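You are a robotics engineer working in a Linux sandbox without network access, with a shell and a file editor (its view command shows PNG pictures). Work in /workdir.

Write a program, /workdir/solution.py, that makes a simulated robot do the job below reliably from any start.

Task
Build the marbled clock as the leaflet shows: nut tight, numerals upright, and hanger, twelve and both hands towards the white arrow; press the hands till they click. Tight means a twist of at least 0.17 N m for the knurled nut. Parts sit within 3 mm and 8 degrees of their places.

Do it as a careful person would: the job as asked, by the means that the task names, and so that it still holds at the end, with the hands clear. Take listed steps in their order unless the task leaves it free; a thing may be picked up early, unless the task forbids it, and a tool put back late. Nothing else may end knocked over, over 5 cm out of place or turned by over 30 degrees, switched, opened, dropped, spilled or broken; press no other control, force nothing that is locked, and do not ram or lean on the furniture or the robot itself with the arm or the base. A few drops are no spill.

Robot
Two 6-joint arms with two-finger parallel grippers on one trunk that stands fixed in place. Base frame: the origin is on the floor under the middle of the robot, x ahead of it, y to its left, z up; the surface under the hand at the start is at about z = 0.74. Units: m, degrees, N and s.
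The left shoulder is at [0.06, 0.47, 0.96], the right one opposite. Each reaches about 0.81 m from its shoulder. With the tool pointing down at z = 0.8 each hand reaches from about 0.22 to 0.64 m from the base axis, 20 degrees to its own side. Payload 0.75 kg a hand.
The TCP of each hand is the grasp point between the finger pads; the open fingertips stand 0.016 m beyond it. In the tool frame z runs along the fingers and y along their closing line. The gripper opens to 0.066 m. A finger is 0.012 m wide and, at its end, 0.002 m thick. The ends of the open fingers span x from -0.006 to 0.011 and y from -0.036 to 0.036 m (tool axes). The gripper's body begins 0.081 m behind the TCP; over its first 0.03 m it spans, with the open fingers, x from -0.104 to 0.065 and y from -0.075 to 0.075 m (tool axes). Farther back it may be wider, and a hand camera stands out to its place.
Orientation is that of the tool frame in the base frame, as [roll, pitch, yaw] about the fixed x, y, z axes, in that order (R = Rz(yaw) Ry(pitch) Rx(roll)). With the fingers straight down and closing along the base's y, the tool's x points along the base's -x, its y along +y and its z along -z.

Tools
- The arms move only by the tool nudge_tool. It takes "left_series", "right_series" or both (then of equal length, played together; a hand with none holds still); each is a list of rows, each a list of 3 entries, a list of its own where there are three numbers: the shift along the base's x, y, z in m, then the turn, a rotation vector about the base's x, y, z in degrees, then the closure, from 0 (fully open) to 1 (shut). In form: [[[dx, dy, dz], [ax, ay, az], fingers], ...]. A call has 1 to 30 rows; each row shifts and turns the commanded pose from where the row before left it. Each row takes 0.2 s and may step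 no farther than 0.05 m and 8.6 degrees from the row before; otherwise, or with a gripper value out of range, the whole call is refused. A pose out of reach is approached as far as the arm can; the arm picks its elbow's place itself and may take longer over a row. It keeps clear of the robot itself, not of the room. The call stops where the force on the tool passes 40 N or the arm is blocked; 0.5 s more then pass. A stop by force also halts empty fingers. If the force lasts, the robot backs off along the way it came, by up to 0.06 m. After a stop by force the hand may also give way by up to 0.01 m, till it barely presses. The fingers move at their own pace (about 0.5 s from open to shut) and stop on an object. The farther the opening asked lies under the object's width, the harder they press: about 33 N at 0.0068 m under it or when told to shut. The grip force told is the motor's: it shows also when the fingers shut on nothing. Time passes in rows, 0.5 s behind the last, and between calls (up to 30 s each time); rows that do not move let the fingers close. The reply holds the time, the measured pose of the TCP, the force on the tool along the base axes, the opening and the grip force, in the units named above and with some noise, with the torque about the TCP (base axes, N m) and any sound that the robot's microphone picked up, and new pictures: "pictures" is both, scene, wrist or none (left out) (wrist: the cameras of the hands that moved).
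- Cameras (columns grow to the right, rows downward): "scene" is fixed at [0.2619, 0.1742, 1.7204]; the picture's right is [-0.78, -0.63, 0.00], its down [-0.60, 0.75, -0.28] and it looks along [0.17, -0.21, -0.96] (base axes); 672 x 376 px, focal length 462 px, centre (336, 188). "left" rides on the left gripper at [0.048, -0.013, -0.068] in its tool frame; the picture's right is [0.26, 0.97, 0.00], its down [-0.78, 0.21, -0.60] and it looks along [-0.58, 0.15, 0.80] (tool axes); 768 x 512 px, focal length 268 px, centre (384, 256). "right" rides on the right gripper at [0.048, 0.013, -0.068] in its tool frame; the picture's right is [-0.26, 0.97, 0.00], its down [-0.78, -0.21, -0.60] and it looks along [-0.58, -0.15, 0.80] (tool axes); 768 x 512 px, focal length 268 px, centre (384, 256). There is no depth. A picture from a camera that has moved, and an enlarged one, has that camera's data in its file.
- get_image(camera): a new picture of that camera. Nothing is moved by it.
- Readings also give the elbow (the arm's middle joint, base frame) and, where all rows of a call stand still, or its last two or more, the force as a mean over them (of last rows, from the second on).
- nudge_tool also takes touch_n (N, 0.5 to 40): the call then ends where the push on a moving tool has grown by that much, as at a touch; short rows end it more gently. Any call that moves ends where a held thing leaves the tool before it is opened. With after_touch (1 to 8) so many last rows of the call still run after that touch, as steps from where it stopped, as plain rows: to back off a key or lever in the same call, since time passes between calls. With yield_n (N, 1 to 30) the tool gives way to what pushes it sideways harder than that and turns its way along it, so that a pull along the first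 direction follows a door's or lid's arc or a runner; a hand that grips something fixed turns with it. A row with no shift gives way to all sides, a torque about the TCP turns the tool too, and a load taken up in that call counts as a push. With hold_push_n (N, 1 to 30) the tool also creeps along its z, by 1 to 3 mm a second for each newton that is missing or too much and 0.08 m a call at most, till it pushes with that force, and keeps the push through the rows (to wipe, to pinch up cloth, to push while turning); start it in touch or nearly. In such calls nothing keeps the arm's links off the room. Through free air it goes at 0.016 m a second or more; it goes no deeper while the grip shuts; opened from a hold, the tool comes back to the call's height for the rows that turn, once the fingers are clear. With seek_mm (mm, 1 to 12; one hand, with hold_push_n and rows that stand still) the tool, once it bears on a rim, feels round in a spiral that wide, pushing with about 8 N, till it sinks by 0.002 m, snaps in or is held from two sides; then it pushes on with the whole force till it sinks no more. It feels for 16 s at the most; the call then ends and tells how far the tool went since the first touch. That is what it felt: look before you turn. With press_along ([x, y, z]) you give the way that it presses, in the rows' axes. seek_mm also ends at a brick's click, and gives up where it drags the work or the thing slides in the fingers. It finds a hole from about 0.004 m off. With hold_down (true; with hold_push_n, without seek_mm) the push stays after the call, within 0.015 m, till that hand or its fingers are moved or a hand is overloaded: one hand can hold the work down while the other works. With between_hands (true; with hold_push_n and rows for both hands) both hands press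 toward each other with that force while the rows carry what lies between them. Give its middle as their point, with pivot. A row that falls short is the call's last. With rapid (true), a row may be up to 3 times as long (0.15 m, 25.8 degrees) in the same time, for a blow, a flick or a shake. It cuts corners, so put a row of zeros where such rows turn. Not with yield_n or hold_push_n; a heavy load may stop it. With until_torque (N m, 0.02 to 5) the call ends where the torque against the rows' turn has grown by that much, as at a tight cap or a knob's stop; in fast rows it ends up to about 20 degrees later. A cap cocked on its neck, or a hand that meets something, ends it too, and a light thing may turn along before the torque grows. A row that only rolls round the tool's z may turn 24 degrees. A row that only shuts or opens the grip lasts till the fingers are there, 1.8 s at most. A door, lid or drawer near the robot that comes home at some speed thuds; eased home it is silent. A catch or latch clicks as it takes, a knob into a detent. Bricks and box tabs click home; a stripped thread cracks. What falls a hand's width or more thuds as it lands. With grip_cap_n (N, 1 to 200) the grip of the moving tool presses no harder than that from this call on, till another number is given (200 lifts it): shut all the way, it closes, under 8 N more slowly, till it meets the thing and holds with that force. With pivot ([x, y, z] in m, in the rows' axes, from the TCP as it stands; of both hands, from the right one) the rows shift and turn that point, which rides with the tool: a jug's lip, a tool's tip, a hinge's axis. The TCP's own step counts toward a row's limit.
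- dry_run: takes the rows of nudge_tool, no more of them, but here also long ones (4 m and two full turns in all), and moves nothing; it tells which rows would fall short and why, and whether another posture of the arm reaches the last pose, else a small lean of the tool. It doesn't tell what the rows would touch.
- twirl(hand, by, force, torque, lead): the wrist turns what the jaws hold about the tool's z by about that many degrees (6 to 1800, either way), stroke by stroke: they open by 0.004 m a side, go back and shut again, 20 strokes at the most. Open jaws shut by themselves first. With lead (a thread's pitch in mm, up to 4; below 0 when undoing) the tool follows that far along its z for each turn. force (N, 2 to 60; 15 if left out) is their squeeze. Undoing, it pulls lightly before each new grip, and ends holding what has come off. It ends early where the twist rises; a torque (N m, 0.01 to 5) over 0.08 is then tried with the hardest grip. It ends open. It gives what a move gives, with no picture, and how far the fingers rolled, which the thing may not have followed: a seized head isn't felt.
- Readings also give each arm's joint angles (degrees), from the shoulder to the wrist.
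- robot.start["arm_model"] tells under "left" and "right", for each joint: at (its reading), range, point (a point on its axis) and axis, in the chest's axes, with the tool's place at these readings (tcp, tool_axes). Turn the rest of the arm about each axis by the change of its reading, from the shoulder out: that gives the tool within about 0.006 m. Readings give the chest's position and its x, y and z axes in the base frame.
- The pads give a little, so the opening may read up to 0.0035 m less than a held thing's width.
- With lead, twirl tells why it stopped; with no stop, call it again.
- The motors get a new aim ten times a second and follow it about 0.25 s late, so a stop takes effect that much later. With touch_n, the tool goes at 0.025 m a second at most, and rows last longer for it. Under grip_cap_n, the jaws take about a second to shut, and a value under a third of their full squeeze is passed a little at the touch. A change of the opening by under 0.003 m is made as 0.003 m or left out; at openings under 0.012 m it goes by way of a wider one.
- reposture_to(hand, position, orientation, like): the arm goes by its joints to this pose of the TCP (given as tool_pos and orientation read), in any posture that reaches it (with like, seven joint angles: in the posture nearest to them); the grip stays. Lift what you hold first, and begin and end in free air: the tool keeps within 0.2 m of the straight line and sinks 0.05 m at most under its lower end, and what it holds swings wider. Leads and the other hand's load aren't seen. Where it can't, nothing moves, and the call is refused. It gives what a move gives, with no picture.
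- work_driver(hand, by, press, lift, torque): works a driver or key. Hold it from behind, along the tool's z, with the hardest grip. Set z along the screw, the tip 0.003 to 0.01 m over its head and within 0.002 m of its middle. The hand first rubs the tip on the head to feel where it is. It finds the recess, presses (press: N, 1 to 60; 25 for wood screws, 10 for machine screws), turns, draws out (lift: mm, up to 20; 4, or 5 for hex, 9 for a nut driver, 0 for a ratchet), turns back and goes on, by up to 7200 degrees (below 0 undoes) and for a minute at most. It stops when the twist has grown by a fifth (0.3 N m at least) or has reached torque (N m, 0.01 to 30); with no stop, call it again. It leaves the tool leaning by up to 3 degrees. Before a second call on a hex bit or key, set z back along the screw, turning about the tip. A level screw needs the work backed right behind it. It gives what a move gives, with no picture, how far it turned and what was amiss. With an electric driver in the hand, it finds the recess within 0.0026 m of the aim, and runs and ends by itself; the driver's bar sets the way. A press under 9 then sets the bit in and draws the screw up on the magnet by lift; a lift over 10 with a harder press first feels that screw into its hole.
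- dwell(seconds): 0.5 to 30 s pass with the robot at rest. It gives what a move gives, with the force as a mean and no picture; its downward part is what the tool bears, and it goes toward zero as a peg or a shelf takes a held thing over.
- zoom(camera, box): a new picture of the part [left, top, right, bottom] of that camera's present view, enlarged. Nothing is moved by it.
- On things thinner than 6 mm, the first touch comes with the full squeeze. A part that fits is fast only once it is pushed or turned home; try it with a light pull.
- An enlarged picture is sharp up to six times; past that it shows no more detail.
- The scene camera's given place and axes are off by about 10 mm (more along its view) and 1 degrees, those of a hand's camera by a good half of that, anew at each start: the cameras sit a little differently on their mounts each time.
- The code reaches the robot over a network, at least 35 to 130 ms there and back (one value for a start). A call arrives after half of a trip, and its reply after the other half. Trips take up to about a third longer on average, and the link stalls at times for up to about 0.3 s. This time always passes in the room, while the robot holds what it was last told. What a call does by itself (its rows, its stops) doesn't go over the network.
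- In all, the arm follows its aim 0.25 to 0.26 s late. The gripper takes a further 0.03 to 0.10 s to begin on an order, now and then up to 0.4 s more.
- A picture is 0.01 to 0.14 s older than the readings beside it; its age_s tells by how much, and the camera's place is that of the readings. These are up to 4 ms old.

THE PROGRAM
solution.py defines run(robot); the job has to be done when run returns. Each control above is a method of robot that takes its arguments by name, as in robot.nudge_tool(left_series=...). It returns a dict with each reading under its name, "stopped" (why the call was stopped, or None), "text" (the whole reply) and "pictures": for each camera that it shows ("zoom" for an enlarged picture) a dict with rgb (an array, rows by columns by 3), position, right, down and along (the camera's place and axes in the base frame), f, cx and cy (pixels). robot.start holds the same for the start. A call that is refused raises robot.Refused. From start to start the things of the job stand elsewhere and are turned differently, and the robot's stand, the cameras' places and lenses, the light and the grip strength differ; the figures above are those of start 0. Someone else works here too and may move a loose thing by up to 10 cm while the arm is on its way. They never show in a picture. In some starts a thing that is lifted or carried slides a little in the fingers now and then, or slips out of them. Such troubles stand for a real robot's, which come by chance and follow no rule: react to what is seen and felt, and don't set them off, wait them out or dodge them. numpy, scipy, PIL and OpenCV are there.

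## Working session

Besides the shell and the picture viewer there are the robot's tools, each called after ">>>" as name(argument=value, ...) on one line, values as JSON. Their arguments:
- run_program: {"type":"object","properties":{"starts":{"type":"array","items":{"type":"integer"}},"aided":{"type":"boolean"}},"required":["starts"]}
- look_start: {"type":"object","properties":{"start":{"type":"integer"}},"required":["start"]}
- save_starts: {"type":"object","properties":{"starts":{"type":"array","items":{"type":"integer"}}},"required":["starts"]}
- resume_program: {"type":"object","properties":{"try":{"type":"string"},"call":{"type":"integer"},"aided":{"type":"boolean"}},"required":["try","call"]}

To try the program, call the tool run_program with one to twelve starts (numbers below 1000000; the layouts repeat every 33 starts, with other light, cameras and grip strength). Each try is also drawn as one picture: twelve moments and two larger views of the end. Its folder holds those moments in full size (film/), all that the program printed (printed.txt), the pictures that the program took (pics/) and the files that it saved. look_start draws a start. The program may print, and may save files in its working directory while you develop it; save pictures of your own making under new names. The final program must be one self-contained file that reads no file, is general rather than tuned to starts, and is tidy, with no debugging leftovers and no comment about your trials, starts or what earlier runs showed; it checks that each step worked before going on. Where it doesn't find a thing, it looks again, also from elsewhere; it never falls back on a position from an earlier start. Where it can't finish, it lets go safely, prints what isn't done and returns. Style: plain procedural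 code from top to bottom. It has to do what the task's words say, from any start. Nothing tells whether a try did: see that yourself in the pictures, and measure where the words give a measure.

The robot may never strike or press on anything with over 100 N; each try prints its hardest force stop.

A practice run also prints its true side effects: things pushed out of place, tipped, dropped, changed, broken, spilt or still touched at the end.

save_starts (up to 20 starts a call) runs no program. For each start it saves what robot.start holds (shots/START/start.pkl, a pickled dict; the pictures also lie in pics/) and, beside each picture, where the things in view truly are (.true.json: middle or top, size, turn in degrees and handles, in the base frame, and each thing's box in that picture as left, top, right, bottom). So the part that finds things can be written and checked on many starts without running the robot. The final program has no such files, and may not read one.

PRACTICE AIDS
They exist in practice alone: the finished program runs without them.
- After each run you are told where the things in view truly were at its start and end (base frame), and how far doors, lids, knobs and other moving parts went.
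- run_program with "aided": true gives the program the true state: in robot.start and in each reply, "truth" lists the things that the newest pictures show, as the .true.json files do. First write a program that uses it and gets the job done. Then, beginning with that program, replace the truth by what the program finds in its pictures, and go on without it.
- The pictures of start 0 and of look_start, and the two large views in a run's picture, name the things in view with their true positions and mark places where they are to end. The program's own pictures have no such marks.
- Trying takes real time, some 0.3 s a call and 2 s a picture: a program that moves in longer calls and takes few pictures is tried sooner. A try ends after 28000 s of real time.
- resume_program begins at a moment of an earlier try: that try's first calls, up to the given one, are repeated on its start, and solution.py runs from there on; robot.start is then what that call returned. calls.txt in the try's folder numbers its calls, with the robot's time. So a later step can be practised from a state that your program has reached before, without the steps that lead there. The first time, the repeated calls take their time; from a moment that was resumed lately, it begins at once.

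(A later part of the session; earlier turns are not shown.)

```bash
cd /workdir; cat src/p8_plan.py
```

```text
# ---------------------------------------------------------------- planning how to take and put a part

REGRASP = 6.0   # the cost of setting a part down and taking it anew
TOPPLING = turn(1, 70)
SEAT_HEIGHT = {'hanger': 770.0, 'washer': 772.5, 'face': FACE_TOP, 'nut': 792.0, 'hour': 797.5, 'minute': 808.5}
NUT_SEATED = 786.5
CREEP = 1.5   # how far the last turn of the nut takes the face and the hanger with it
LET_GO_ABOVE = {'hanger': 3.5, 'washer': 5.5}   # the fingertips reach below these thin parts


def widths(name):
    """How wide a part is where the fingers take it, and how far they open for that."""
    return (13.8, 19.2) if name == 'face' else (2 * PARTS[name]['radius'], 2 * PARTS[name]['radius'] + 11)


def grasps(name):
    """The ways of taking a part, as poses of the tool in the part's frame, and their costs."""
    part = PARTS[name]
    if name == 'face':   # by the web between a socket and the rim, with a corner of one fingertip in the socket
        socket, side, lean = (a.ravel() for a in np.meshgrid(np.arange(0, 360, 90), (90, -90), (-35, 25, 35, 45)))
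        web = turn(2, socket) @ shift(73.1, 0, -3.7) @ turn(1, 4) @ turn(2, side)
        return web @ pinch((0.5, 0, 0), 0, lean) @ shift(5 * np.sign(lean), 0, 0), 2.0 * (abs(lean) != 35)
    headings = np.arange(0, 360, 22.5 if part['kind'] == 'pointer' else 10.0)
    heading, lean = (a.ravel() for a in np.meshgrid(headings, np.arange(-175, 180, 10.0)))
    askew, rise = abs(np.sin(np.radians(heading))), 5 * np.sin(np.radians(lean))
    lowest, cost = np.full(len(lean), min(1.2 - part['half'], -2.5)), np.zeros(len(lean))
    if part['kind'] == 'plate':
        cost[askew > 0.1] = np.inf
    if part['kind'] == 'pointer':   # its hub has eight flats; along the blade, the fingers must stay over that
        lowest[askew > 0.55] = 3.7 - part['half']
        cost = np.where((askew > 0.2) & (abs(lean) > 60), np.inf, 5.0 * (askew > 0.55) + 4.0 * (heading % 45 == 0))
    point = vector(rise + 0.5 * part['core'][0] * np.cos(np.radians(heading)), 0,
                   (lowest + abs(rise)) * np.where(abs(lean) < 90, 1, -1))
    possible = np.isfinite(cost)
    return (turn(2, heading) @ pinch(point, 0, lean))[possible], cost[possible]


def crooked_grasps(name):
    """Level pinches round a part as it happens to lie, good only for fetching it to where there is room."""
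    part, P = PARTS[name], WORLD[name]
    heading, lean, up = (a.ravel() for a in np.meshgrid(np.arange(0, 360, 5.0), np.arange(-55, 56, 5.0), np.arange(0, 8, 1.5)))
    x, y, z = apply(P, part['core'] / 2)
    rise, lowest = 5 * np.sin(np.radians(lean)), z - 3.3 + up
    G = inverse(P) @ shift(x, y, 0) @ turn(2, heading) @ pinch(vector(rise, 0, lowest + abs(rise)), 0, lean)
    along, across = abs(G[:, 0, 1]), np.sin(2 * np.radians(slope(G[:, :3, 1]))) ** 2
    flat = part['kind'] in ('plate', 'pointer')
    possible = (lowest < bodies_at(name, P)[0][:, 2].max() - min(3.5, 2 * part['half'])) & (flat * along < 0.55)
    return G[possible], (8 * across + 8 * flat * along ** 2 + up / 1.5)[possible]


def seats(name):
    """The poses that a part may have on the clock."""
    face = WORLD['face'] if STATE['face_on'] else shift(0, 0, FACE_TOP)
    if name in PEGS:
        return (face @ shift(*apply(turn(2, PEGS[name]), [SOCKET_RADIUS, 0, 4.5])))[None]
    seat = shift(*face[:2, 3], SEAT_HEIGHT[name]) @ turn(2, bearing(face[:3, 0]) / 2 + CREEP * (name in ('hanger', 'face')))
    if PARTS[name]['kind'] == 'ring':
        return (seat @ turn(2, np.arange(0, 360, 10.0))[:, None] @ turn(0, [0, 180])).reshape(-1, 4, 4)
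    return seat[None]


def places(name):
    """The poses in which a part may be let go on the clock."""
    return raised(seats(name), LET_GO_ABOVE.get(name, 0))


def room_for(name):
    """The heights of all but one part, widened by three margins."""
    heights = height_map([name])
    return [widened(heights, radius) for radius in (3, 7, 14)]


def pair_costs(name, poses, G, room, give=0.0, shut=False):
    """For both arms, every pose of a part and every grasp: how awkward that is; infinite if it can't be done."""
    up = poses[:, 2, :3]
    askew = abs(up @ G[:, :3, 1].T) * np.where(toppling(name, poses), 0.4, 1)[:, None]
    i, j = np.nonzero((up @ G[:, :3, 2].T < -0.3) & (askew < 0.17 + give / 20))
    T = poses[i] @ G[j]
    ends, roots = finger_points(*((0, 0) if shut else widths(name)))

    def gap(points, heights):
        X = apply(T, points)
        return (X[..., 2] - height_under(heights, X)).min(-1) + give

    least = -2.2 if PARTS[name]['half'] < 2 else 0.2   # thin parts are taken with the fingertips on the ground
    body = gap(GRIPPER, room[2])
    clear = (gap(ends, room[0]) > least) & (gap(roots, room[1]) > 3) & (body > 5)
    i, j, T, body = i[clear], j[clear], T[clear], body[clear]
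    lean = 90 - slope(T[:, :3, 0])
    cost = ((lean - 20) / 30) ** 2 + (askew[i, j] / 0.12) ** 2 + 2.0 * (gap(ends, room[1]) < least) + (body < 12)
    costs = np.full((2, len(poses), len(G)), np.inf)
    for k, hand in enumerate(SIDE):
        costs[k, i, j] = cost + effort(hand, T) if len(T) else 0
    return costs


def attitudes_on_the_way(name):
    """How a part may be set down: as it lies now, upright, on its side if it is a peg to be turned over,
    and on the point of its blade, from where it topples upright, if it is a hand to be turned over."""
    kind, tilt = PARTS[name]['kind'], slope(WORLD[name][:3, 2])
    turns = [frame(WORLD[name][:3, :3]) if tilt > 15 else np.eye(4)] + [np.eye(4)] * int(tilt > 15)
    if kind == 'ring':
        turns.append(turn(0, 180))
    if kind == 'peg' and tilt > 100:
        turns += list(turn(1, 90) @ turn(2, np.arange(0, 360, 20.0)))
    if kind == 'pointer' and tilt > 60:
        turns.append(TOPPLING)
    return np.array(turns)


def stages(name, turns, room):
    """Poses for setting a part down on the board in some attitudes, clear of the clock and of all else."""
    spots = vector(np.arange(-120, 121, 30)[:, None], np.arange(-255, 256, 30), BOARD).reshape(-1, 3)
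    spots = spots[(norm(spots[:, :2]) > 125) & (height_under(widened(room[2], 14), spots) <= BOARD)]
    spots = spots[::len(spots) // 12 + 1][:12 * (name != 'face')]
    corners = np.vstack(PARTS[name]['bodies'])
    turns = shift(0, 0, 6 * toppling(name, turns) - apply(turns, corners)[..., 2].min(-1)) @ turns
    poses = shift(*spots.T)[:, None, None] @ turn(2, np.arange(0, 360, 45.0))[:, None] @ turns
    X = apply(poses, np.vstack([corners[::3], PARTS[name]['skin']]))
    free = (height_under(room[2], X) <= BOARD) & (norm(X[..., :2]) > 95) & (abs(X[..., :2]) < [155, 295]).all(-1)
    return poses[free.all(-1)]


def toppling(name, poses):
    return (PARTS[name]['kind'] == 'pointer') & (norm(poses[..., 2, :3] - TOPPLING[2, :3]) < 1e-6)


def first_grasp(name, G, rest, room, doubt):
    """The arm and the grasp for which taking a part and the rest of its way cost least; None if there is none."""
    total = pair_costs(name, WORLD[name][None], G, room)[:, 0] + rest + doubt * STATE['random'].random(rest.shape)
    total += [[0.7 * ARM[hand]['parked']] for hand in SIDE]
    k, j = np.unravel_index(total.argmin(), total.shape)
    note('plan', name, list(SIDE)[k], 'total', total[k, j], 'rest', rest[k, j], 'lean', 90 - slope((WORLD[name] @ G[j])[:3, 0]), 'G', untwist(G[j])[:3], G[j][:3, 1])  #DEV
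    return (list(SIDE)[k], G[j]) if np.isfinite(total[k, j]) else (None, None)


def plan(name, aside, doubt):
    """Begins the cheapest way of a part to its seat, or else aside; the doubt varies the choice.

    Gives the arm, the grasp, whether that is a true one, the poses for setting the part down on the way,
    and what the rest of the way costs from each of them.
    """
    G, preference = grasps(name)
    room = room_for(name)
    turns = attitudes_on_the_way(name)
    S = stages(name, turns, room)
    direct = pair_costs(name, places(name), G, room).min(1)
    table = pair_costs(name, S, G, room)
    rest = direct
    for _ in range(3):
        onward = REGRASP + (table + (rest + preference)[:, None]).min((0, 2), initial=60)
        onward[toppling(name, S)] = onward.min(initial=60) + 4
        staged = (table + onward[:, None]).min(1, initial=np.inf)
        rest = np.minimum(direct, staged)
    hand, grasp = first_grasp(name, G, (staged if aside else rest) + preference, room, doubt)
    if hand is not None or name == 'face':
        return hand, grasp, True, S, onward
    same = (norm(S[:, 2, :3] - turns[0, 2, :3]) < 1e-6) | toppling(name, S)
    G, preference = crooked_grasps(name)
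    rest = (pair_costs(name, S[same][::3], G, room) + onward[same][::3, None]).min(1, initial=np.inf)
    return *first_grasp(name, G, rest + preference, room, doubt), False, S[same], onward[same]


def plan_drag(name, doubt):
    """The arm, its pose on top of a part and the way for dragging that clear of edges and nearer to the arm."""
    P, heights = WORLD[name], height_map([name])
    top = np.r_[apply(P, PARTS[name]['core'])[:2], bodies_at(name, P)[0][:, 2].max()]
    corners = np.vstack(bodies_at(name, P))
    ways = np.vstack([ring(length, 0, 16) for length in (20, 45)])
    ground = height_under(heights, top + ways)
    on_the_way = height_under(heights, corners + ways[:, None, None] * np.linspace(0.4, 1, 4)[:, None, None])
    crowded = sum(height_under(widened(heights, radius), top + ways) > ground + 2 for radius in (12, 18, 24, 30))
    cost = 40 * (on_the_way > corners[:, 2].min() + 3).mean((1, 2)) + crowded + 4 * (ground < min(BOARD, top[2] - 17))
    heading, lean = (a.ravel() for a in np.meshgrid(np.arange(0, 360, 10.0), np.arange(10, 56, 5.0)))
    G = inverse(P) @ pinch(top, heading, lean) @ shift(5, 0, 0)
    costs = pair_costs(name, shift(*np.vstack([[0, 0, 0], ways]).T) @ P, G, room_for(name), 3.0, shut=True)
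    total = costs[:, :1] + costs[:, 1:] + (cost + 3 * doubt * STATE['random'].random(len(ways)))[:, None]
    k, i, j = np.unravel_index(total.argmin(), total.shape)
    note('plan drag', name, list(SIDE)[k], total.min(), cost[i], ways[i], heading[j], lean[j])  #DEV
    return list(SIDE)[k] if np.isfinite(total.min()) else None, G[j], ways[i]


def best_target(hand, name, poses, onward=0.0):
    """Of some poses for the held part, the one that suits its grip best, and the cost."""
    costs = pair_costs(name, poses, inverse(ARM[hand]['grip'])[None], room_for(name), 3.0)
    costs = costs[list(SIDE).index(hand), :, 0] + onward
    return (poses[costs.argmin()], costs.min()) if len(poses) else (None, np.inf)
```

```bash
cd /workdir; cat src/p9a_handle.py
```

```text
# ---------------------------------------------------------------- taking and putting

# How far over its seat a part meets the opening that takes it.
ENTRY = {'hanger': 35.0, 'washer': 31.0, 'face': 33.5, 'nut': 20.0, 'hour': 13.5, 'minute': 4.5,
         **dict.fromkeys(PEGS, 7.0)}
FINE = (1.5, 1.0, 0.7, 0.5)


def backed(T, distance):
    """The tool's pose drawn back, half upward and half along the fingers."""
    way = np.array([0, 0, 1]) - T[:3, 2]
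    return shift(*way / norm(way) * distance) @ T


def settle(hand, T, tolerance=0.8):
    """Goes to T in free air, and again while the readings show the fingertips off it."""
    for _ in range(4):
        glide(hand, T, 5)
        if norm(miss(hand, T)) < tolerance:
            break


def relax(hand):
    """Takes back what the command leads the joints by, so that the tool stops pushing."""
    arm = ARM[hand]
    send(hand, [arm['q'] + arm['lag']], False)
    arm['slack'] = np.clip(arm['command'] - arm['lag'] - arm['q'], -SLACK, SLACK)


def holding(hand):
    return ARM[hand]['opening'] > 4.5


def look_again(hand, name):
    """Finds a part from just over the place where it was seen. None if it no longer lies there."""
    view = look(hand)
    if name == 'face':
        return fit_face(view, WORLD[name], [3, 3, 1, 1, 1, 3])
    views, spread = [zoom_on(hand, np.vstack(bodies_at(name, WORLD[name])))], [3, 3, 1, 1.5, 1.5, 4]
    rough, outline_share = fit_part(name, views, WORLD[name], spread, (4, 2.5, 1.5), [colour_mask(views[0], name)])
    T, share = max((fit_part(name, views, WORLD[name], spread, FINE, start=start) for start in (rough, WORLD[name])),
                   key=lambda fit: fit[1])
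    note('again', name, untwist(inverse(WORLD[name]) @ T), outline_share, share)  #DEV
    return T if share + 0.5 * outline_share > 0.6 else None


def measure_held(hand):
    """Finds how the part sits between the fingers. Gives whether that could be seen."""
    arm = ARM[hand]
    name = arm['holds']
    DEV['tag'] = 'held_' + name  #DEV
    if name == 'face':
        T = fit_face(snap(hand), tool(hand) @ arm['grip'], [3, 3, 3, 4, 4, 3])
    else:
        views = [zoom_on(hand, apply(tool(hand) @ arm['grip'], 1.15 * np.vstack(PARTS[name]['bodies'])))]
        guess, closing = tool(hand) @ arm['grip'], tool(hand)[:3, 1]
        across = np.cross(closing, guess[:3, 2]) / norm(np.cross(closing, guess[:3, 2]))
        axes, spread = frame(np.c_[across, closing, np.cross(across, closing)]), [2.5, 0.5, 2.5, 1.5, 8, 10]
        rough, _ = fit_part(name, views, guess, spread, (5, 4, 2.5, 1.5), [colour_mask(views[0], name)], axes)
        T, share = max((fit_part(name, views, guess, spread, FINE, None, axes, start) for start in (rough, guess)),
                       key=lambda fit: fit[1])
        T, match = read_numeral(name, views, T) if name in PEGS else (T, 1.0)
        note('held', name, untwist(inverse(guess) @ T), 'outline', _, 'share', share, 'match', match, 'opening', arm['opening'])  #DEV
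        T = T if share > 0.4 and match > 0.8 else None
    if T is not None:
        arm['grip'] = inverse(tool(hand)) @ T
    return T is not None


def let_go(hand):
    """Opens the fingers, draws them off and gives where the part was."""
    arm = ARM[hand]
    place = (tool(hand) @ arm['grip'])[:3, 3]
    relax(hand)
    set_opening(hand, widths(arm['holds'])[1], False)
    way = raised if arm['holds'] == 'face' else backed
    arm['holds'] = None
    glide(hand, way(tool(hand), 10), 3, False)
    glide(hand, raised(aim(hand), 20))
    return place


def approach(hand, name, G):
    """Brings the open fingers near a grasp and looks at the part again. Gives its pose, None if it has gone."""
    use(hand)
    ARM[hand]['asked'] = widths(name)[1]
    travel(hand, backed(WORLD[name] @ G, 28))
    DEV['tag'] = 'pick_' + name  #DEV
    P = look_again(hand, name)
    del WORLD[name]
    return P


def drag(name, doubt):
    """Slides a part that can't be taken towards open ground, under the shut fingertips. Gives where it went."""
    place = apply(WORLD[name], PARTS[name]['core'])
    hand, G, way = plan_drag(name, doubt)
    P = approach(hand, name, G) if hand else WORLD.pop(name)
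    if hand is None or P is None:
        return place
    set_opening(hand, 0, grip_cap_n=200)
    settle(hand, raised(P @ G, 6))
    glide(hand, raised(P @ G, -5), 2, False)
    note('drag', name, way, 'height', -miss(hand, P @ G)[2], ARM[hand]['force'])  #DEV
    glide(hand, shift(*way) @ aim(hand), 3, False)
    glide(hand, raised(aim(hand), 25), 4)
    board_may_have_slid(2.0)
    return place + 0.7 * way


def pick(hand, name, G):
    """Takes a part by a grasp and lifts it. Gives whether the fingers hold it."""
    arm = ARM[hand]
    P = approach(hand, name, G)
    if P is None:
        return False
    T = P @ G
    if name == 'face':
        settle(hand, raised(T, 7))
        trim(hand, raised(T, 7), 0.4)
    else:
        settle(hand, backed(T, 14), 1.2)
        settle(hand, backed(T, 5))
    glide(hand, T, 2, False)
    grip = inverse(tool(hand)) @ P
    arm.update(holds=name, grip=frame(inverse(G)[:3, :3], [grip[0, 3], inverse(G)[1, 3], grip[2, 3]]))
    m = miss(hand, T)  #DEV
    set_opening(hand, 0, False, grip_cap_n=10 if name == 'washer' else 200)
    note('picked', name, 'miss', m, 'opening', arm['opening'], 'q', arm['q'])  #DEV
    if holding(hand):
        glide(hand, raised(aim(hand), 8), 2, False)
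        glide(hand, raised(aim(hand), 24), 5)
    if not holding(hand):
        let_go(hand)
    return arm['holds'] is not None


def carry(hand, pose):
    """Brings the held part to a pose in free air. Gives whether it is still held there."""
    arm = ARM[hand]
    height = TRAVEL_HEIGHT + 30 * (PARTS[arm['holds']]['kind'] == 'pointer')
    for _ in range(3):
        if not travel(hand, pose @ inverse(arm['grip']), height)['stopped'] or not holding(hand):
            break
    return holding(hand)


def set_down(hand, pose, measured):
    """Lowers the held part till it touches the board at a pose."""
    arm = ARM[hand]
    if not carry(hand, raised(pose, 22)):
        return
    look(hand)
    if measured:
        measure_held(hand)
    T = pose @ inverse(arm['grip'])
    settle(hand, raised(T, 6), 1.5)
    glide(hand, raised(T, -1.5), 2, False)


def lower(hand, seat, pitch):
    """Lowers the held part to its seat. Gives whether it got there.

    Where it is held up, it is lifted a little and tried at the places round about, in a spiral of that pitch.
    """
    name = ARM[hand]['holds']
    entry = height = ENTRY[name]
    for k in range(7):
        aside = turn(2, 137.5 * k)[:3, 0] * pitch * np.sqrt(k)
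        T = shift(*aside) @ seat @ turn(2, 3 * np.sin(2.1 * k) * (name in PEGS)) @ inverse(ARM[hand]['grip'])
        if height > entry - 1.5:
            settle(hand, raised(T, entry + 8), 2.0)
            glide(hand, raised(T, entry + 3.5), 2)
            trim(hand, raised(T, entry + 3.5), 0.25)
            wanted = entry - 3.5
            goal = raised(aim(hand), wanted + miss(hand, T)[2])
        else:
            glide(hand, raised(T, height + 2.5), 2, False)
            wanted = max(height - 4.5, -3)
            goal = raised(T, wanted)
        while True:
            glide(hand, goal, 2, False)
            height = -miss(hand, T)[2]
            note('lower', k, 'wanted', wanted, 'height', height, 'off', aside[:2] - miss(hand, T)[:2], 'F', ARM[hand]['force'])  #DEV
            if not holding(hand):
                return False
            if height > wanted + 2.7 or wanted <= -3 or height < 1:
                break
            wanted = max(height - 5.5, -3)
            goal = raised(T, wanted)
        if height < min(2.6 + 0.5 * k, 3.6) or name == 'washer' and k > 2 and height < 20:
            return True
    return False


def point_along(hand, seat):
    """Turns the held part about its hole till it points the way of its seat. Gives whether it does."""
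    for _ in range(4):
        relax(hand)
        if not measure_held(hand):
            return False
        T = tool(hand) @ ARM[hand]['grip']
        error = wrap(bearing(seat[:3, 0]) - bearing(T[:3, 0]))
        note('point', error, T[:3, 3], slope(T[:3, 2]))  #DEV
        if abs(error) < 1.5:
            break
        glide(hand, shift(*T[:3, 3]) @ turn(2, error) @ shift(*-T[:3, 3]) @ aim(hand), 2, False)
    return abs(error) < 3


def follow_face(view):
    """Refits the face on the clock. Gives how far above its true height it appears."""
    T = fit_face(view, WORLD['face'], [1.5, 1.5, 1, 0.3, 0.3, 3])
    if T is None:
        return 0.0
    WORLD['face'] = shift(*T[:2, 3], FACE_TOP) @ turn(2, bearing(T[:3, 0]))
    return T[2, 3] - FACE_TOP


def put_on(hand, name, seat):
    """Brings the held part on to its seat on the clock. Gives False if it must be taken anew for that."""
    arm = ARM[hand]
    ahead = (seat @ inverse(arm['grip']))[:2, 0]
    for pitch in (0.5, 0.8, 1.2):
        if not carry(hand, shift(*ahead * -27 * (name in PEGS), ENTRY[name] + 14) @ seat):
            return True
        DEV['tag'] = 'over_' + name  #DEV
        view = look(hand)
        offset = follow_face(view) if STATE['face_on'] else 0.0
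        if not measure_held(hand):
            return not holding(hand)
        seat, cost = best_target(hand, name, places(name), abs(places(name) - seat)[:, :3, :3].max((1, 2)) * 10)
        if not np.isfinite(cost):
            return False
        down = lower(hand, raised(seat, offset), pitch * (0.7 if name == 'minute' else 1))
        if down and name in ('hanger', 'hour', 'minute') and point_along(hand, seat) and name != 'hanger':
            press(hand)
        board_may_have_slid(1.0)
        if down or not holding(hand):
            return True
        relax(hand)
        glide(hand, raised(tool(hand), miss(hand, seat @ inverse(arm['grip']))[2] + ENTRY[name] + 10), 3, False)
    return False


def move(name, aside, doubt):
    """Takes a part and puts it on its seat, or down again where it can be taken better. Gives where it was let go."""
    origin = WORLD[name]
    hand, G, true, S, onward = plan(name, aside, doubt)
    if hand is None:
        return drag(name, doubt)
    if not pick(hand, name, G):
        return apply(origin, PARTS[name]['core'])
    measured = true and measure_held(hand)
    seat, direct = best_target(hand, name, places(name))
    stage, staged = best_target(hand, name, S, onward)
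    note('targets', name, 'direct', direct, 'staged', staged, measured)  #DEV
    if aside or not measured or direct > staged or not put_on(hand, name, seat):
        stage, staged = best_target(hand, name, S, onward)
        set_down(hand, stage if np.isfinite(staged) else origin, measured)
    return let_go(hand)
```

```bash
cd /workdir; cat src/p9b_job.py; cat src/dev_hooks.py; cat exp/common.py exp/full.py; cat go.sh build.sh
```

```text
# ---------------------------------------------------------------- the nut and the hands

def swing_for_nut():
    """The arm, and its grasps from the start to the end of the widest easy stroke about the shaft."""
    headings, leans = np.arange(0, -540, -15.0), np.array([-35, -25, -15, 0, 15, 25, 35])
    rise = 5 * np.sin(np.radians(leans))
    G = pinch(vector(rise, 0, abs(rise) - 1.7), 0, leans)
    poses = shift(*WORLD['face'][:2, 3], NUT_SEATED) @ turn(2, headings)
    possible = np.isfinite(pair_costs('nut', poses, G, room_for('nut')))
    choices = []
    for hand, clear in zip(SIDE, possible):
        cost = np.where(clear, effort(hand, poses[:, None] @ G), np.inf)
        cost[1:] += np.where(abs(np.diff(joints_for(hand, poses[:, None] @ G), axis=0)).max(-1) < 45, 0, np.inf)
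        choices += [(cost[k:k + steps + 1, j].max() + 24 / steps + abs(leans[j]) / 30, hand, headings[k], steps, j)
                    for k in range(24) for steps in (3, 4, 6, 8, 10) for j in range(len(leans))]
    cost, hand, heading, steps, j = min(choices)
    note('swing', cost, hand, heading, steps, leans[j])  #DEV
    return hand, turn(2, heading) @ G[j], 15 * steps


def about_shaft(G, angle):
    """The tool's pose for a grasp of the nut, turned clockwise by an angle."""
    return shift(*WORLD['face'][:2, 3], NUT_SEATED) @ turn(2, -angle) @ G


def swing(hand, G, start, end, free):
    """Turns the tool about the shaft. Gives the twist that resists at the end."""
    path = joints_for(hand, about_shaft(G, np.linspace(start, end, int(abs(end - start) / 8) + 2)[1:]))
    reply = send(hand, commands_along(hand, path), free)
    axis = ARM[hand]['read'][:3, 2]
    return np.dot(reply[hand + '_torque'], axis) / axis[2]


def straighten_face(hand, G):
    """Looks whether the face has wandered, and turns it back under the open fingertips; the hanger follows it."""
    for _ in range(3):
        glide(hand, about_shaft(raised(G, 32), 0))
        follow_face(look(hand))
        error = bearing(WORLD['face'][:3, 0]) - CREEP
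        if DEV.get('watch'): note('straighten', error, *[truth(n)[1] for n in ('face', 'movement', 'hanger')])  #DEV
        if abs(error) < 2:
            return
        start = max(0, -error)
        settle(hand, about_shaft(raised(G, 3), start), 1.2)
        glide(hand, about_shaft(raised(G, -8), start), 2, False)
        swing(hand, raised(G, -8), start, start + error, False)
        glide(hand, raised(aim(hand), 12), 3, False)


def tighten_nut():
    """Screws the nut down stroke by stroke till its twist has risen twice to TIGHT. Gives whether it has."""
    hand, G, sweep = swing_for_nut()
    arm = ARM[hand]
    use(hand)
    arm['asked'] = widths('nut')[1]
    travel(hand, about_shaft(raised(G, 30), 0))
    DEV['tag'] = 'screw'  #DEV
    G = raised(G, follow_face(look(hand)))
    idle, turned, risen, above = [], 0, 0, min(WORLD['nut'][2, 3] - NUT_SEATED, 5.5)
    while risen < 2 and turned < 8 * 360:
        if not risen and (above - turned / 360 < 1.5 or turned % 600 < sweep):
            straighten_face(hand, G)
        grasp = raised(G, max(0.7, above - turned / 400))
        settle(hand, about_shaft(grasp, 0))
        set_opening(hand, 0, False, grip_cap_n=200)
        if not 19 < arm['opening'] < 27:
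            break
        angles, twists, rises = [0], [], [0]
        while angles[-1] < sweep and rises[-1] < TIGHT:
            angles.append(min(angles[-1] + (5 if rises[-1] > 0.08 or risen else 15), sweep))
            twists.append(swing(hand, grasp, angles[-2], angles[-1], False))
            friction = [np.interp(angles[-1], *stroke) for stroke in idle[-5:]] or [0.2]
            rises.append(twists[-1] - np.median(friction))
        note('stroke', turned, 'twists', np.array(twists), 'rise', rises[-1], 'tips', fingertips(tool(hand)), 'opening', arm['opening'])  #DEV
        risen = risen + 1 if rises[-1] >= TIGHT or np.median(rises) > 0.8 * TIGHT else 0
        if np.median(rises) < 0.1:
            idle.append((angles[1:], twists))
        turned += angles[-1]
        relax(hand)
        set_opening(hand, widths('nut')[1], False)
        swing(hand, raised(grasp, 2), angles[-1], 0, True)
    set_opening(hand, widths('nut')[1], False)
    glide(hand, raised(aim(hand), 30))
    board_may_have_slid(2.0)
    return risen == 2


def press(hand):
    """Presses the held hand down its shaft, harder and harder, till it clicks; the wrist is kept from giving way."""
    arm = ARM[hand]
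    name = arm['holds']
    start, drift = arm['q'], np.zeros(6)
    for force in (6, 9, 12, 15, 19, 23, 28, 34, 40):
        lead = yield_for(hand, arm['grip'][:3, 3], np.array([0, 0, -force]))
        reply = send(hand, [start + arm['lag'] + lead + np.clip(3 * lead, -SLACK, SLACK) - drift], False)
        drift[3:] += 0.8 * (arm['q'] - start)[3:]
        if DEV.get('watch'): zoom_on(hand, ring(22, 800)); note('truth', truth(name))  #DEV
        note('press', force, untwist(tool(hand) @ arm['grip']), arm['force'], arm['q'] - start, arm['opening'])  #DEV
        if name in STATE['clicked'] or reply['stopped'] or not holding(hand):
            break


# ---------------------------------------------------------------- the job

TIGHT = 0.25
PART_NAMES = ('face', 'hanger', 'washer', 'twelve', 'six', 'three', 'nine', 'nut', 'minute', 'hour')


def seated(name):
    """Whether a part was last seen on its seat; a hand must have clicked."""
    seat, T, kind = seats(name)[0], WORLD[name], PARTS[name]['kind']
    aside, above = norm(T[:2, 3] - seat[:2, 3]), T[2, 3] - seat[2, 3]
    error = untwist(inverse(seat) @ T)[3:]
    if kind == 'ring':
        return aside < 2.5 and above < 3 and abs(slope(T[:3, 2]) - 90) > 83
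    if kind == 'peg':
        return aside < 4 and abs(above) < 2.5 and norm(error) < 7
    if kind == 'pointer':
        return name in STATE['clicked'] and aside < 2.5 and norm(error) < 7
    return aside < 2.5 and abs(above) < 3 and norm(error[:2]) < 5 and abs(error[2]) < 3


def check_seat(name):
    """Looks at a part's seat from two sides and enters the part if it is found there."""
    DEV['tag'] = 'check_' + name  #DEV
    if name == 'face':
        return inspect_face(np.array([0, 0, FACE_TOP]))
    seat = WORLD[name] = seats(name)[0]
    hand, poses = viewpoints(seat[:3, 3], 855, (-45, 45))
    use(hand)
    ARM[hand]['asked'] = WIDEST
    views, offsets = [], []
    for T in poses:
        travel(hand, T)
        view = look(hand)
        offsets.append(follow_face(view) if STATE['face_on'] else 0.0)
        views.append(zoom_on(hand, apply(seat, 1.3 * np.vstack(PARTS[name]['bodies']))))
    del WORLD[name]
    seat = seats(name)[0]
    yaws = (0, -7, 7) if PARTS[name]['kind'] in ('plate', 'pointer') else (0,)
    T, share = max((fit_part(name, views, raised(seat, z) @ turn(2, yaw), [1.5, 1.5, 2, 2, 2, 6], (2.5,) + FINE)
                    for z in (0, 3, 6, -3, -6) for yaw in yaws), key=lambda fit: fit[1])
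    T, match = read_numeral(name, views, T) if name in PEGS else (T, 1.0)
    note('check', name, untwist(inverse(seat) @ T), 'share', share, 'match', match, 'offsets', np.array(offsets))  #DEV
    if share > (0.3 if name == 'hanger' else 0.5) and match > 0.8:
        WORLD[name] = raised(T, -np.mean(offsets))


def bring(name, done=seated, aside=False):
    """Moves a part, finding it anew each time, until it lies as wanted. Gives whether it does."""
    place = None
    for attempt in range(11):
        if name not in WORLD and not find([name], place):
            return False
        if done(name) or attempt == 10 or name in STATE['clicked']:
            return done(name)
        place = move(name, aside, attempt / 3)
        if norm((place - seats(name)[0][:3, 3])[:2]) < 8:
            check_seat(name)
        if name not in WORLD:
            inspect(name, place)


def out_of_the_way(name):
    """Whether a loose part can still be taken once the face is on."""
    return norm(WORLD[name][:2, 3]) > 112 and norm(np.vstack(bodies_at(name, WORLD[name]))[:, :2]).min() > 88


def fit_face_on():
    """Clears the loose parts from where the face will be and puts it on."""
    loose = PART_NAMES[3:]
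    forget_moved(loose)
    if not all(bring(name, out_of_the_way, aside=True) for name in loose) or not bring('face'):
        return False
    WORLD['face'] = shift(*WORLD['face'][:2, 3], FACE_TOP) @ turn(2, bearing(WORLD['face'][:3, 0]))
    STATE['face_on'] = True
    return True


def screw_nut_down():
    """Tightens the nut and looks whether it has come down on the face."""
    for _ in range(3):
        tight = tighten_nut()
        check_seat('nut')
        if tight and 'nut' in WORLD and WORLD['nut'][2, 3] < NUT_SEATED + 2:
            return True
        if not bring('nut'):
            break
    return False


STEPS = (('hanger', lambda: bring('hanger')), ('washer', lambda: bring('washer')), ('face', fit_face_on),
         ('nut', lambda: bring('nut')), ('tight', screw_nut_down),
         *((name, lambda name=name: bring(name)) for name in (*PEGS, 'hour', 'minute')))


# ---- development hooks (not in the final program)
np.set_printoptions(precision=2, suppress=True, linewidth=200)
DEV = {'n': 0, 'trace': [], 'tag': '', 'truth': {}, 'calls': 0}


def note(*a):
    with open('notes.txt', 'a') as f:
        print('%6.1f' % STATE.get('time', 0), *[round(float(x), 2) if isinstance(x, (float, np.floating)) else x for x in a], file=f)


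def trace(kind, hand, reply, *more):
    arm = ARM[hand]
    DEV['trace'].append((kind, hand, reply['time'], arm['q'].copy(), arm['command'].copy(), arm['slack'].copy(), arm['force'], reply.get(hand + '_torque'), arm['opening'], more))
    extra = [l for l in reply['text'].split('\n') if not l.startswith(('time', 'left', 'right', 'chest'))]
    if reply['stopped'] or extra:
        note('REPLY', hand, reply['stopped'], extra)


def snapshot():
    return {'STATE': {k: v for k, v in STATE.items() if k != 'robot'}, 'ARM': ARM, 'WORLD': WORLD, 'truth': DEV['truth']}


def keep(view, reply):
    DEV['n'] += 1
    view['n'], view['tag'] = DEV['n'], DEV['tag']
    for t in reply.get('truth') or []:
        DEV['truth'][t['name']] = t
    ok, jpg = cv2.imencode('.png', view['rgb'][..., ::-1].astype(np.uint8))
    d = {k: v for k, v in view.items() if k not in ('rgb', 'hidden')}
    pickle.dump({'view': d, 'png': jpg, **snapshot()}, open('v%03d.pkl' % DEV['n'], 'wb'))
    note('pic', DEV['n'], view['hand'], DEV['tag'])


def finish():
    pickle.dump({'trace': DEV['trace'], **snapshot()}, open('end.pkl', 'wb'))


class Counted:
    def __init__(self, robot):
        self.robot, self.start, self.Refused = robot, robot.start, robot.Refused

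    def __getattr__(self, name):
        def call(**k):
            DEV['calls'] += 1
            return getattr(self.robot, name)(**k)
        return call


def checkpoint(name):
    pickle.dump({'calls': DEV['calls'], 'n': DEV['n'], **snapshot()}, open('cp_%s.pkl' % name, 'wb'))
    note('CHECKPOINT', name, 'call', DEV['calls'])


def restore(robot, path):
    d = pickle.load(open(path, 'rb'))
    STATE.update(d['STATE'], robot=Counted(robot)); ARM.update(d['ARM']); WORLD.update(d['WORLD'])
    DEV.update(calls=d['calls'], truth=d['truth'])


NAMES = {'hanger': 'clock hanger', 'washer': 'rubber washer', 'face': 'marbled clock face', 'nut': 'knurled nut', 'hour': 'hour hand', 'minute': 'minute hand',
         'twelve': 'numeral twelve peg', 'three': 'numeral three peg', 'six': 'numeral six peg', 'nine': 'numeral nine peg', 'movement': 'clock movement'}
BACK = {'hanger': 14, 'hour': 12, 'minute': 21}


def start_number():
    import os
    return int(os.getcwd().split('start')[-1].split('_')[0])


def truth(name):
    """reference point (hole/hub, mid height), yaw, tilt in the board frame"""
    ns = {}
    exec(open('/workdir/dev/layouts.py').read(), ns)
    c = ns['layout'](start_number())[1]
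    t = DEV['truth'][NAMES[name]]
    yaw = wrap(t['yaw'] + 90)
    p = np.array(t['centre']) * 1000 - [*c, 0] - BACK.get(name, 0) * turn(2, yaw)[:3, 0]
    return p, yaw, t['tilt']


def centre(name):
    ns = {}
    exec(open('/workdir/dev/layouts.py').read(), ns)
    return np.array(DEV['truth'][NAMES[name]]['centre']) * 1000 - [*ns['layout'](start_number())[1], 0]




def get_ready(name):
    while True:
        if name not in WORLD:
            find([name])
        hand, G, true, S, onward = plan(name, False, 0.3)
        if pick(hand, name, G):
            break
    measure_held(hand)
    seat, direct = best_target(hand, name, places(name))
    entry = ENTRY[name]
    ahead = (seat @ inverse(ARM[hand]['grip']))[:2, 0]
    carry(hand, shift(*ahead * -27 * (name in PEGS), entry + 10) @ seat)
    view = look(hand)
    offset = follow_face(view) if STATE['face_on'] else 0.0
    measure_held(hand)
    seat, cost = best_target(hand, name, places(name), abs(places(name) - seat)[:, :3, :3].max((1, 2)) * 10)
    return hand, raised(seat, offset), entry


def run(robot):
    steps = list(STEPS)
    if RESUME:
        restore(robot, RESUME)
        steps = steps[[s[0] for s in steps].index(RESUME.split('cp_')[1][:-4]) + 1:] if 'cp_found' not in RESUME else steps
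    else:
        wake_up(Counted(robot))
        DEV['tag'] = 'boot'
        for hand in ('left', 'right'):
            note('arm', hand, calibrate_arm(hand))
        note('found', find(PART_NAMES))
        checkpoint('found')
    DEV['watch'] = WATCH
    for name, step in steps:
        ok = step()
        note('STEP', name, ok, *[(n, *truth(n)) for n in ('movement', 'hanger', 'face', name) if NAMES.get(n) in DEV['truth']])
        if not ok:
            print('failed', name)
            break
        checkpoint(name)
        if name == UNTIL:
            break
    for hand in SIDE:
        park(hand)
    finish()
#!/bin/bash
# go.sh [resume checkpoint] [until] [watch]
cd /workdir; printf "\nRESUME, UNTIL, WATCH = '%s', '%s', %s\n" "$1" "$2" "${3:-False}" > /tmp/cfg.py
./build.sh "exp/common.py /tmp/cfg.py exp/full.py"
#!/bin/bash
# usage: build.sh [experiment.py]   -> solution.py (development build)
cd /workdir
cat src/p[0-9]*.py src/dev_hooks.py $1 > solution.py
python3 -c "import ast;ast.parse(open('/workdir/solution.py').read())"
```

```bash
cd /workdir; cat src/p7_find.py src/p4_models.py
```

```text
# ---------------------------------------------------------------- finding the parts on the table

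TINTS = {'yellow': -88, 'orange': -73, 'brass': -84}
TWINS = {'three': 'nine', 'nine': 'three'}
SURVEYS = (([(x, y) for y in (-160, 130) for x in (-110, 110)[::1 if y < 0 else -1]], 940, 0),
           ([(x, y) for x in (-130, 20, 170) for y in (-250, -90, 70, 230)], 880, 60),
           ([(x, y) for x in (150, 0, -150) for y in (200, 0, -200)], 900, -70))


def tint_doubt(name, colours):
    """How far the hue of some pixels is from that of a part which has others of like colour."""
    if PARTS[name]['colour'] not in TINTS:
        return 0.0
    return abs(bearing(np.median(vector(*chroma(colours)), axis=0)) - TINTS[PARTS[name]['colour']]) / 15


def spots_in(view, name):
    """Places where a view of the table has a patch of a part's colour, each with a doubt that it is that part."""
    part = PARTS[name]
    if name == 'face':
        mask = marbled(view)
    else:
        mask = (colour_mask(view, name) > 0.7) & ~covered(view)
    depth = cv2.distanceTransform(mask.astype(np.uint8), cv2.DIST_L2, 3)
    labels, count = ndimage.label(~grown(~grown(mask, 2), 2) if part['kind'] == 'pointer' else depth > 1.2)
    spots = []
    for k, box in enumerate(ndimage.find_objects(labels)):
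        rows, columns = np.nonzero(labels[box] == k + 1)
        rows, columns = rows + box[0].start, columns + box[1].start
        if depth[rows, columns].max() < 3:
            continue
        x, y, _ = on_level(view, [columns.mean(), rows.mean()], BOARD)
        on_face = STATE['face_on'] and np.hypot(x, y) < FACE_RADIUS + 10
        level = 786 if name == 'face' or on_face else 757 if abs(x) < 165 and abs(y) < 305 else 747
        points = on_level(view, np.c_[columns, rows], level)
        middle = points[depth[rows, columns].argmax()] if part['kind'] == 'pointer' else points.mean(0)
        size = sorted(cv2.minAreaRect(np.float32(points[:, :2]))[1], reverse=True)
        doubt = abs(np.log((np.array(size) + 1) / (np.ptp(np.vstack(part['bodies']), axis=0)[:2] + 1))) @ [3, 1.5]
        doubt += tint_doubt(name, view['rgb'][rows, columns]) + (abs(middle[:2]).max() < 45 or on_face)
        doubt += max(-185 - middle[0], middle[0] - 235, abs(middle[1]) - 305, 0) / 10
        spots.append((doubt, middle))
    return spots


def place_leaflet(views):
    """Finds the line on which the leaflet's slanting front stands, and where along it the leaflet is."""
    edges = [np.minimum(norm(vector(*np.gradient(blur(view['rgb'].mean(-1), 1)))), 5) - 2.5 for view in views]

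    def evidence(feet, ys):
        pixels = [project(view, apply(feet, vector(0, ys, 0))) for view in views]
        seen = [sample(view['hidden'], p, 1) == 0 for view, p in zip(views, pixels)]
        return sum(sample(np.float32(image), p) * s for image, p, s in zip(edges, pixels, seen)) / (sum(seen) + 0.1)

    feet = (shift(np.arange(175, 250, 1.0), 0, TABLE)[:, None] @ turn(2, np.arange(-10, 10.1, 0.5))).reshape(-1, 4, 4)
    scores = evidence(feet, np.arange(-110, 111, 3)).mean(1)
    foot = feet[scores.argmax()]
    along = evidence(foot @ shift(np.arange(-5, 4), 0, 0), np.arange(-370, 371)).max(0)
    middle = np.convolve(along, np.ones(421), 'valid').argmax() - 160
    note('leaflet', untwist(foot @ shift(-3, middle, 0)), scores.max(), 0)  #DEV
    if scores.max() > 1.2:
        STATE['leaflet'] = foot @ shift(-3, middle, 0), 222


def views_of(point, height, sideways=(0,), heading=None, radius=None):
    """Goes and looks at a point of the table; with a radius, the views are enlarged to so much about it."""
    hand, poses = viewpoints(point, height, sideways, heading=heading)
    views = []
    for T in poses:
        use(hand)
        ARM[hand]['asked'] = WIDEST
        travel(hand, T)
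        view = look(hand)
        views.append(view if radius is None else zoom_on(hand, point + ring(radius, 0)))
    return views


def inspect_face(around):
    """Looks at the face from near by and enters its pose."""
    for heading in (None, 90, -90):
        for view in views_of(around, 900, heading=heading):
            spots = [middle for doubt, middle in spots_in(view, 'face') if doubt < 2 and norm(middle - around) < 70]
            guess = shift(*(spots[0] if spots else around))
            for spread in ([15, 15, 15, 8, 8, 3], [3, 3, 3, 3, 3, 2]):
                guess = None if guess is None else fit_face(view, guess, spread, any_turn=True)
            if guess is not None:
                WORLD['face'] = guess @ turn(2, -90 * round(bearing(guess[:3, 0]) / 90))
                return


def inspect(name, around):
    """Looks closely at a place from two sides and enters the part there, or a missing one of like colour."""
    WORLD.pop(name, None)
    if name == 'face':
        return inspect_face(around)
    DEV['tag'] = 'inspect_' + name  #DEV
    views = views_of(around, 850, (-50, 50), radius={'plate': 45, 'pointer': 55}.get(PARTS[name]['kind'], 28))
    if len(views) < 2:
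        return
    alike = [other for other in PARTS if PARTS[other]['colour'] in TINTS and other not in WORLD]
    fits = []
    for other in alike if name in alike else [name]:
        T, score = search_part(other, views, around)
        colours = sample(views[0]['rgb'], project(views[0], apply(T, PARTS[other]['skin']))[None])[0]
        fits.append((score > 0, score - 0.1 * tint_doubt(other, colours), other, T))
    there, score, name, T = max(fits, key=lambda fit: fit[:2])
    if not there or any(norm(T[:3, 3] - known[:3, 3]) < 4 for other, known in WORLD.items() if other != 'face'):
        return
    if name in PEGS:
        T, match = read_numeral(name, views, T)
        if name in TWINS and read_numeral(TWINS[name], views, T)[1] > max(match + 0.1, 0.8):
            if TWINS[name] in WORLD:
                WORLD[name] = WORLD[TWINS[name]]
            name, T = TWINS[name], read_numeral(TWINS[name], views, T)[0]
    WORLD[name] = T


def find(names, near=None):
    """Looks for parts about a place, then all over the table, then again from other sides."""
    for places, height, heading in (() if near is None else (([near], 920, None),)) + SURVEYS:
        DEV['tag'] = 'survey'  #DEV
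        views = [view for place in places
                 for view in views_of(place, height, (0,) if len(places) > 1 else (-45, 45), heading)]
        if not WORLD:
            place_leaflet(views)
        for name in names:
            tried = []
            while name not in WORLD and len(tried) < 4:
                spots = [spot for view in views for spot in spots_in(view, name)
                         if spot[0] < (2.5 if len(places) == 1 else 4) and all(norm(spot[1] - p) > 20 for p in tried)]
                if not spots:
                    break
                tried.append(min(spots, key=lambda spot: spot[0])[1])
                note('try', name, tried[-1], min(spot[0] for spot in spots))  #DEV
                inspect(name, tried[-1])
        if all(name in WORLD for name in names):
            return True
    return False


def forget_moved(names):
    """Looks over the table and forgets those parts whose colour no longer shows where they were."""
    DEV['tag'] = 'moved'  #DEV
    views = [view for place in SURVEYS[0][0] for view in views_of(place, SURVEYS[0][1], heading=0)]
    for name in set(names) & set(WORLD):
        skin = apply(WORLD[name], PARTS[name]['skin'])
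        cover = [sample(np.float32(colour_mask(view, name) > 0.7), project(view, skin)[None]).mean() for view in views]
        note('cover', name, np.array(cover))  #DEV
        if max(cover) < 0.5:
            del WORLD[name]


# ---------------------------------------------------------------- the parts, and what stands in the way

def prism(corners, low, high):
    """A convex body whose outline is mirrored about its x axis."""
    return np.array([[x, side * y, z] for z in (low, high) for x, y in corners for side in (1, -1)], float)


def drum(radius, low, high, count=48, x=0.0, y=0.0):
    return np.vstack([ring(radius, low, count, x, y), ring(radius, high, count, x, y)])


def part(kind, colour, radius, half, bodies, holes=()):
    """A part's origin is the middle of what the fingers take: so wide in radius and so high in half."""
    core = np.array([14.0 if kind == 'plate' else 0, 0, 0])
    skin = np.vstack([body.mean(0) + (body[::max(1, len(body) // 12)] - body.mean(0)) * share
                      for body in (bodies[:1] if kind == 'peg' else bodies) for share in (0.4, 0.85)])
    return {'kind': kind, 'colour': colour, 'radius': radius, 'half': half, 'bodies': bodies, 'holes': holes,
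            'core': core, 'skin': skin}


def peg(colour):
    head = np.vstack([drum(10.5, -4.5, 3.7), ring(9.7, 4.5, 48)])
    stem = np.vstack([prism([(-4, 4), (4, 4)], -10, -4.5), rectangle(-2.5, 2.5, -2.5, 2.5, -11.5)])
    return part('peg', colour, 10.5, 4.5, [head, stem])


def pointer(colour, half, blade, holes):
    tail = [(-16, 3), (-5, 3)]
    return part('pointer', colour, 8.5, half,
                [drum(8.5, -half, half), prism(tail, -half, 2 - half), prism(blade, -half, 2 - half)], holes)


PARTS = {
    'hanger': part('plate', 'steel', 13, 1, [prism([(-13, 9), (-9, 13), (26, 13), (41, 7)], -1, 1)],
                   [(0, 4.6), (33, 3.2)]),
    'washer': part('ring', 'red', 15, 1.5, [drum(15, -1.5, 1.5)], [(0, 4.3)]),
    'nut': part('ring', 'brass', 12.3, 4.5, [drum(12.5, -4.5, 4.5, 12)], [(0, 4.2)]),
    'twelve': peg('red'), 'three': peg('yellow'), 'six': peg('green'), 'nine': peg('orange'),
    'hour': pointer('black', 4, [(5, 3.5), (28, 5), (40, 0)], [(0, 2.7)]),
    'minute': pointer('white', 5.5, [(5, 2.45), (40.6, 3.5), (58, 0)], []),
    'face': part('face', 'blue', FACE_RADIUS, 4, [drum(FACE_RADIUS, -FACE_THICKNESS, 0)]),
}
PEGS = {'twelve': 0, 'three': -90, 'six': 180, 'nine': 90}   # the bearings of their sockets

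FIXTURES = (
    [rectangle(-160, 160, -300, 300, BOARD), rectangle(-45, 45, -45, 45, 765), rectangle(-28, 28, -28, 28, 769),
     ring(4, 794), ring(2.6, SHAFT_TOP), rectangle(6, 34, -284, -123, 762), ring(37, 782, 24, 0, 205),
     rectangle(85, 125, -142, -128, 760), rectangle(98, 112, -207, -193, 760),
     rectangle(-145, 105, -560, -335, 790), rectangle(138, 450, -600, -338, 826), rectangle(-300, 400, 325, 640, 810)]
    + [ring(8, POST_TOP, 12, x, y) for x in (-46.5, 46.5) for y in (-46.5, 46.5)])
MAP_CORNER = np.array([-450, -650])
LEAFLET_LEAN = 0.36


def bodies_at(name, T):
    return [apply(T, body) for body in PARTS[name]['bodies']]


def height_map(without=()):
    """The height of whatever stands on the table, mm by mm."""
    heights = np.full((1300, 1000), TABLE, np.float32)
    bodies = FIXTURES + [body for name, T in WORLD.items() if name not in without for body in bodies_at(name, T)]
    foot, half = STATE['leaflet']
    bodies += [apply(foot, rectangle(LEAFLET_LEAN * h, 250, -half, half, h + 5)) for h in range(0, 265, 5)]
    for body in sorted(bodies, key=lambda body: body[:, 2].max()):
        paint(heights, body[:, :2] - MAP_CORNER, body[:, 2].max())
    return heights


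def widened(heights, radius):
    return cv2.dilate(heights, cv2.getStructuringElement(cv2.MORPH_ELLIPSE, (2 * radius + 1, 2 * radius + 1)))


def height_under(heights, points):
    column, row = np.moveaxis(np.round(points[..., :2] - MAP_CORNER).astype(int), -1, 0)
    return heights[np.clip(row, 0, heights.shape[0] - 1), np.clip(column, 0, heights.shape[1] - 1)]


# ---------------------------------------------------------------- choosing poses of the tool

# Points on the gripper's body: its rail, the block on its back, the camera and the wrist.
GRIPPER = np.array([[x, y, z] for xs, ys, z in (
    ((-28, 4, 36), range(-75, 76, 25), -81), ((-28, 36), (-75, 75), -120), ((-80, -55), (-25, 0, 25), -81),
    ((-104,), (-25, 0, 25), -90), ((-104,), (-25, 25), -125), ((48,), (-22, 22), -62), ((68,), (-22, 22), -75),
    ((-45, 45), (-45, 45), -200)) for x in xs for y in ys], float)


def finger_points(shut, wide):
    """Points on the fingers' ends all the way between two openings, and on their roots."""
    ends = [[x, side * y, 16 - d] for d in (0, 3, 7, 12, 18, 26) for side in (1, -1)
            for x in np.linspace(-1.5 - 0.344 * d, 8.43 + 0.196 * d, 3)
            for y in (shut / 2 + 1, wide / 2 + 1.59 + 0.449 * d)]
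    roots = [(np.minimum(FINGER_ROOT, 42) + [0, wide / 2, 0]) * [1, side, 1] for side in (1, -1)]
    return np.array(ends), np.vstack(roots)


def effort(hand, T):
    """How badly some tool poses suit an arm: stretched it aims poorly; out of its reach this is infinite."""
    q = joints_for(hand, T)
    margin = np.minimum(q - JOINT_LOW, JOINT_HIGH - q)[..., [0, 3, 4, 5]].min(-1)
    elbow = q[..., 2] + min(0, ARM[hand]['x'][8])
    corners = apply(forward(hand, q), np.vstack([GRIPPER, TIP]))
    off_stand = np.maximum(corners[..., 0] - 192, corners[..., 2] - 851).min(-1) > 0
    off_shoulder = norm(corners[..., :2] - SHOULDER[hand][:2]).min(-1) > 190
    cost = (np.maximum(70 - elbow, 0) / 22) ** 2 + (np.maximum(14 - margin, 0) / 10) ** 2
    cost += np.maximum(q[..., 1] - 65, 0) ** 2 / 3
    within = (margin > 3) & (elbow > 30) & (q[..., 2] < 150) & (q[..., 1] > -95) & (q[..., 1] < 69)
    return np.where(within & off_stand & off_shoulder, cost, np.inf)


def viewpoints(point, height, sideways=(0,), hands=tuple(SIDE), heading=None):
    """An arm and its poses, side by side with the fingertips at a height, for looking down at a point."""
    headings, leans = (a.ravel() for a in np.meshgrid(np.arange(0, 360, 10.0), (20, 30, 40, 50)))
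    back = (height - 690) * (0.31 + (leans - 30) / 64)
    T = np.array([shift(*point[:2], height) @ turn(2, headings) @ pinch(vector(-back, y, 0), 0, leans)
                  for y in sideways])
    clear = (apply(T, GRIPPER)[..., 2] - height_under(height_map(), apply(T, GRIPPER))).min(-1) > 30
    choices = []
    for hand in hands:
        cost = np.where(clear, effort(hand, T), np.inf).max(0) + ((leans - 30) / 15) ** 2 + 0.7 * ARM[hand]['parked']
        if heading is None:
            cost += abs(joints_for(hand, T[0]) - ARM[hand]['q']).max(-1) / 150
        else:
            cost += abs(wrap(headings - heading)) / 30
        choices.append((cost.min(), hand, T[:, cost.argmin()]))
    cost, hand, poses = min(choices, key=lambda choice: choice[0])
    return hand, list(poses) if np.isfinite(cost) else []


def calibrate_arm(hand):
    """Finds the camera's seat on the hand, then the arm's errors from a few views of the board."""
    use(hand)
    side = SIDE[hand]

    def visit(x, y, height, heading):
        for T in viewpoints((x, y * side), height, hands=[hand], heading=heading * side)[1]:
            travel(hand, T)

    for place in ((-50, -100, 900, 0), (100, -100, 880, 40), (-60, -230, 880, -40), (100, 60, 880, 0)):
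        visit(*place)
        if calibrate_mount(hand):
            break
    fitted = 0
    for place in 2 * ((-20, -60, 990, 0), (0, -80, 980, 45), (0, -40, 900, 90), (30, 0, 860, -20), (0, 0, 960, -30)):
        visit(*place)
        view = snap(hand)
        if calibrate(view):
            fitted += 1
            if fitted == 1:
                balance_colours(view)
        if fitted == 4:
            return True
    return False


def zoom_on(hand, points):
    """An enlarged picture of some points, as the hand's camera sees them now."""
    pixels = project(dict(ARM[hand]['lens'], camera=tool(hand) @ ARM[hand]['mount']), points)
    low, high = pixels.min(0), pixels.max(0)
    k = np.clip(((high - low) / [3, 2]).max() * 1.25 + 6, 43, 255)
    middle = np.clip((low + high) / 2, [1.5 * k, k], [768 - 1.5 * k, 512 - k])
    return snap(hand, [int(v) for v in np.r_[middle - [1.5 * k, k], middle + [1.5 * k, k]]])
```

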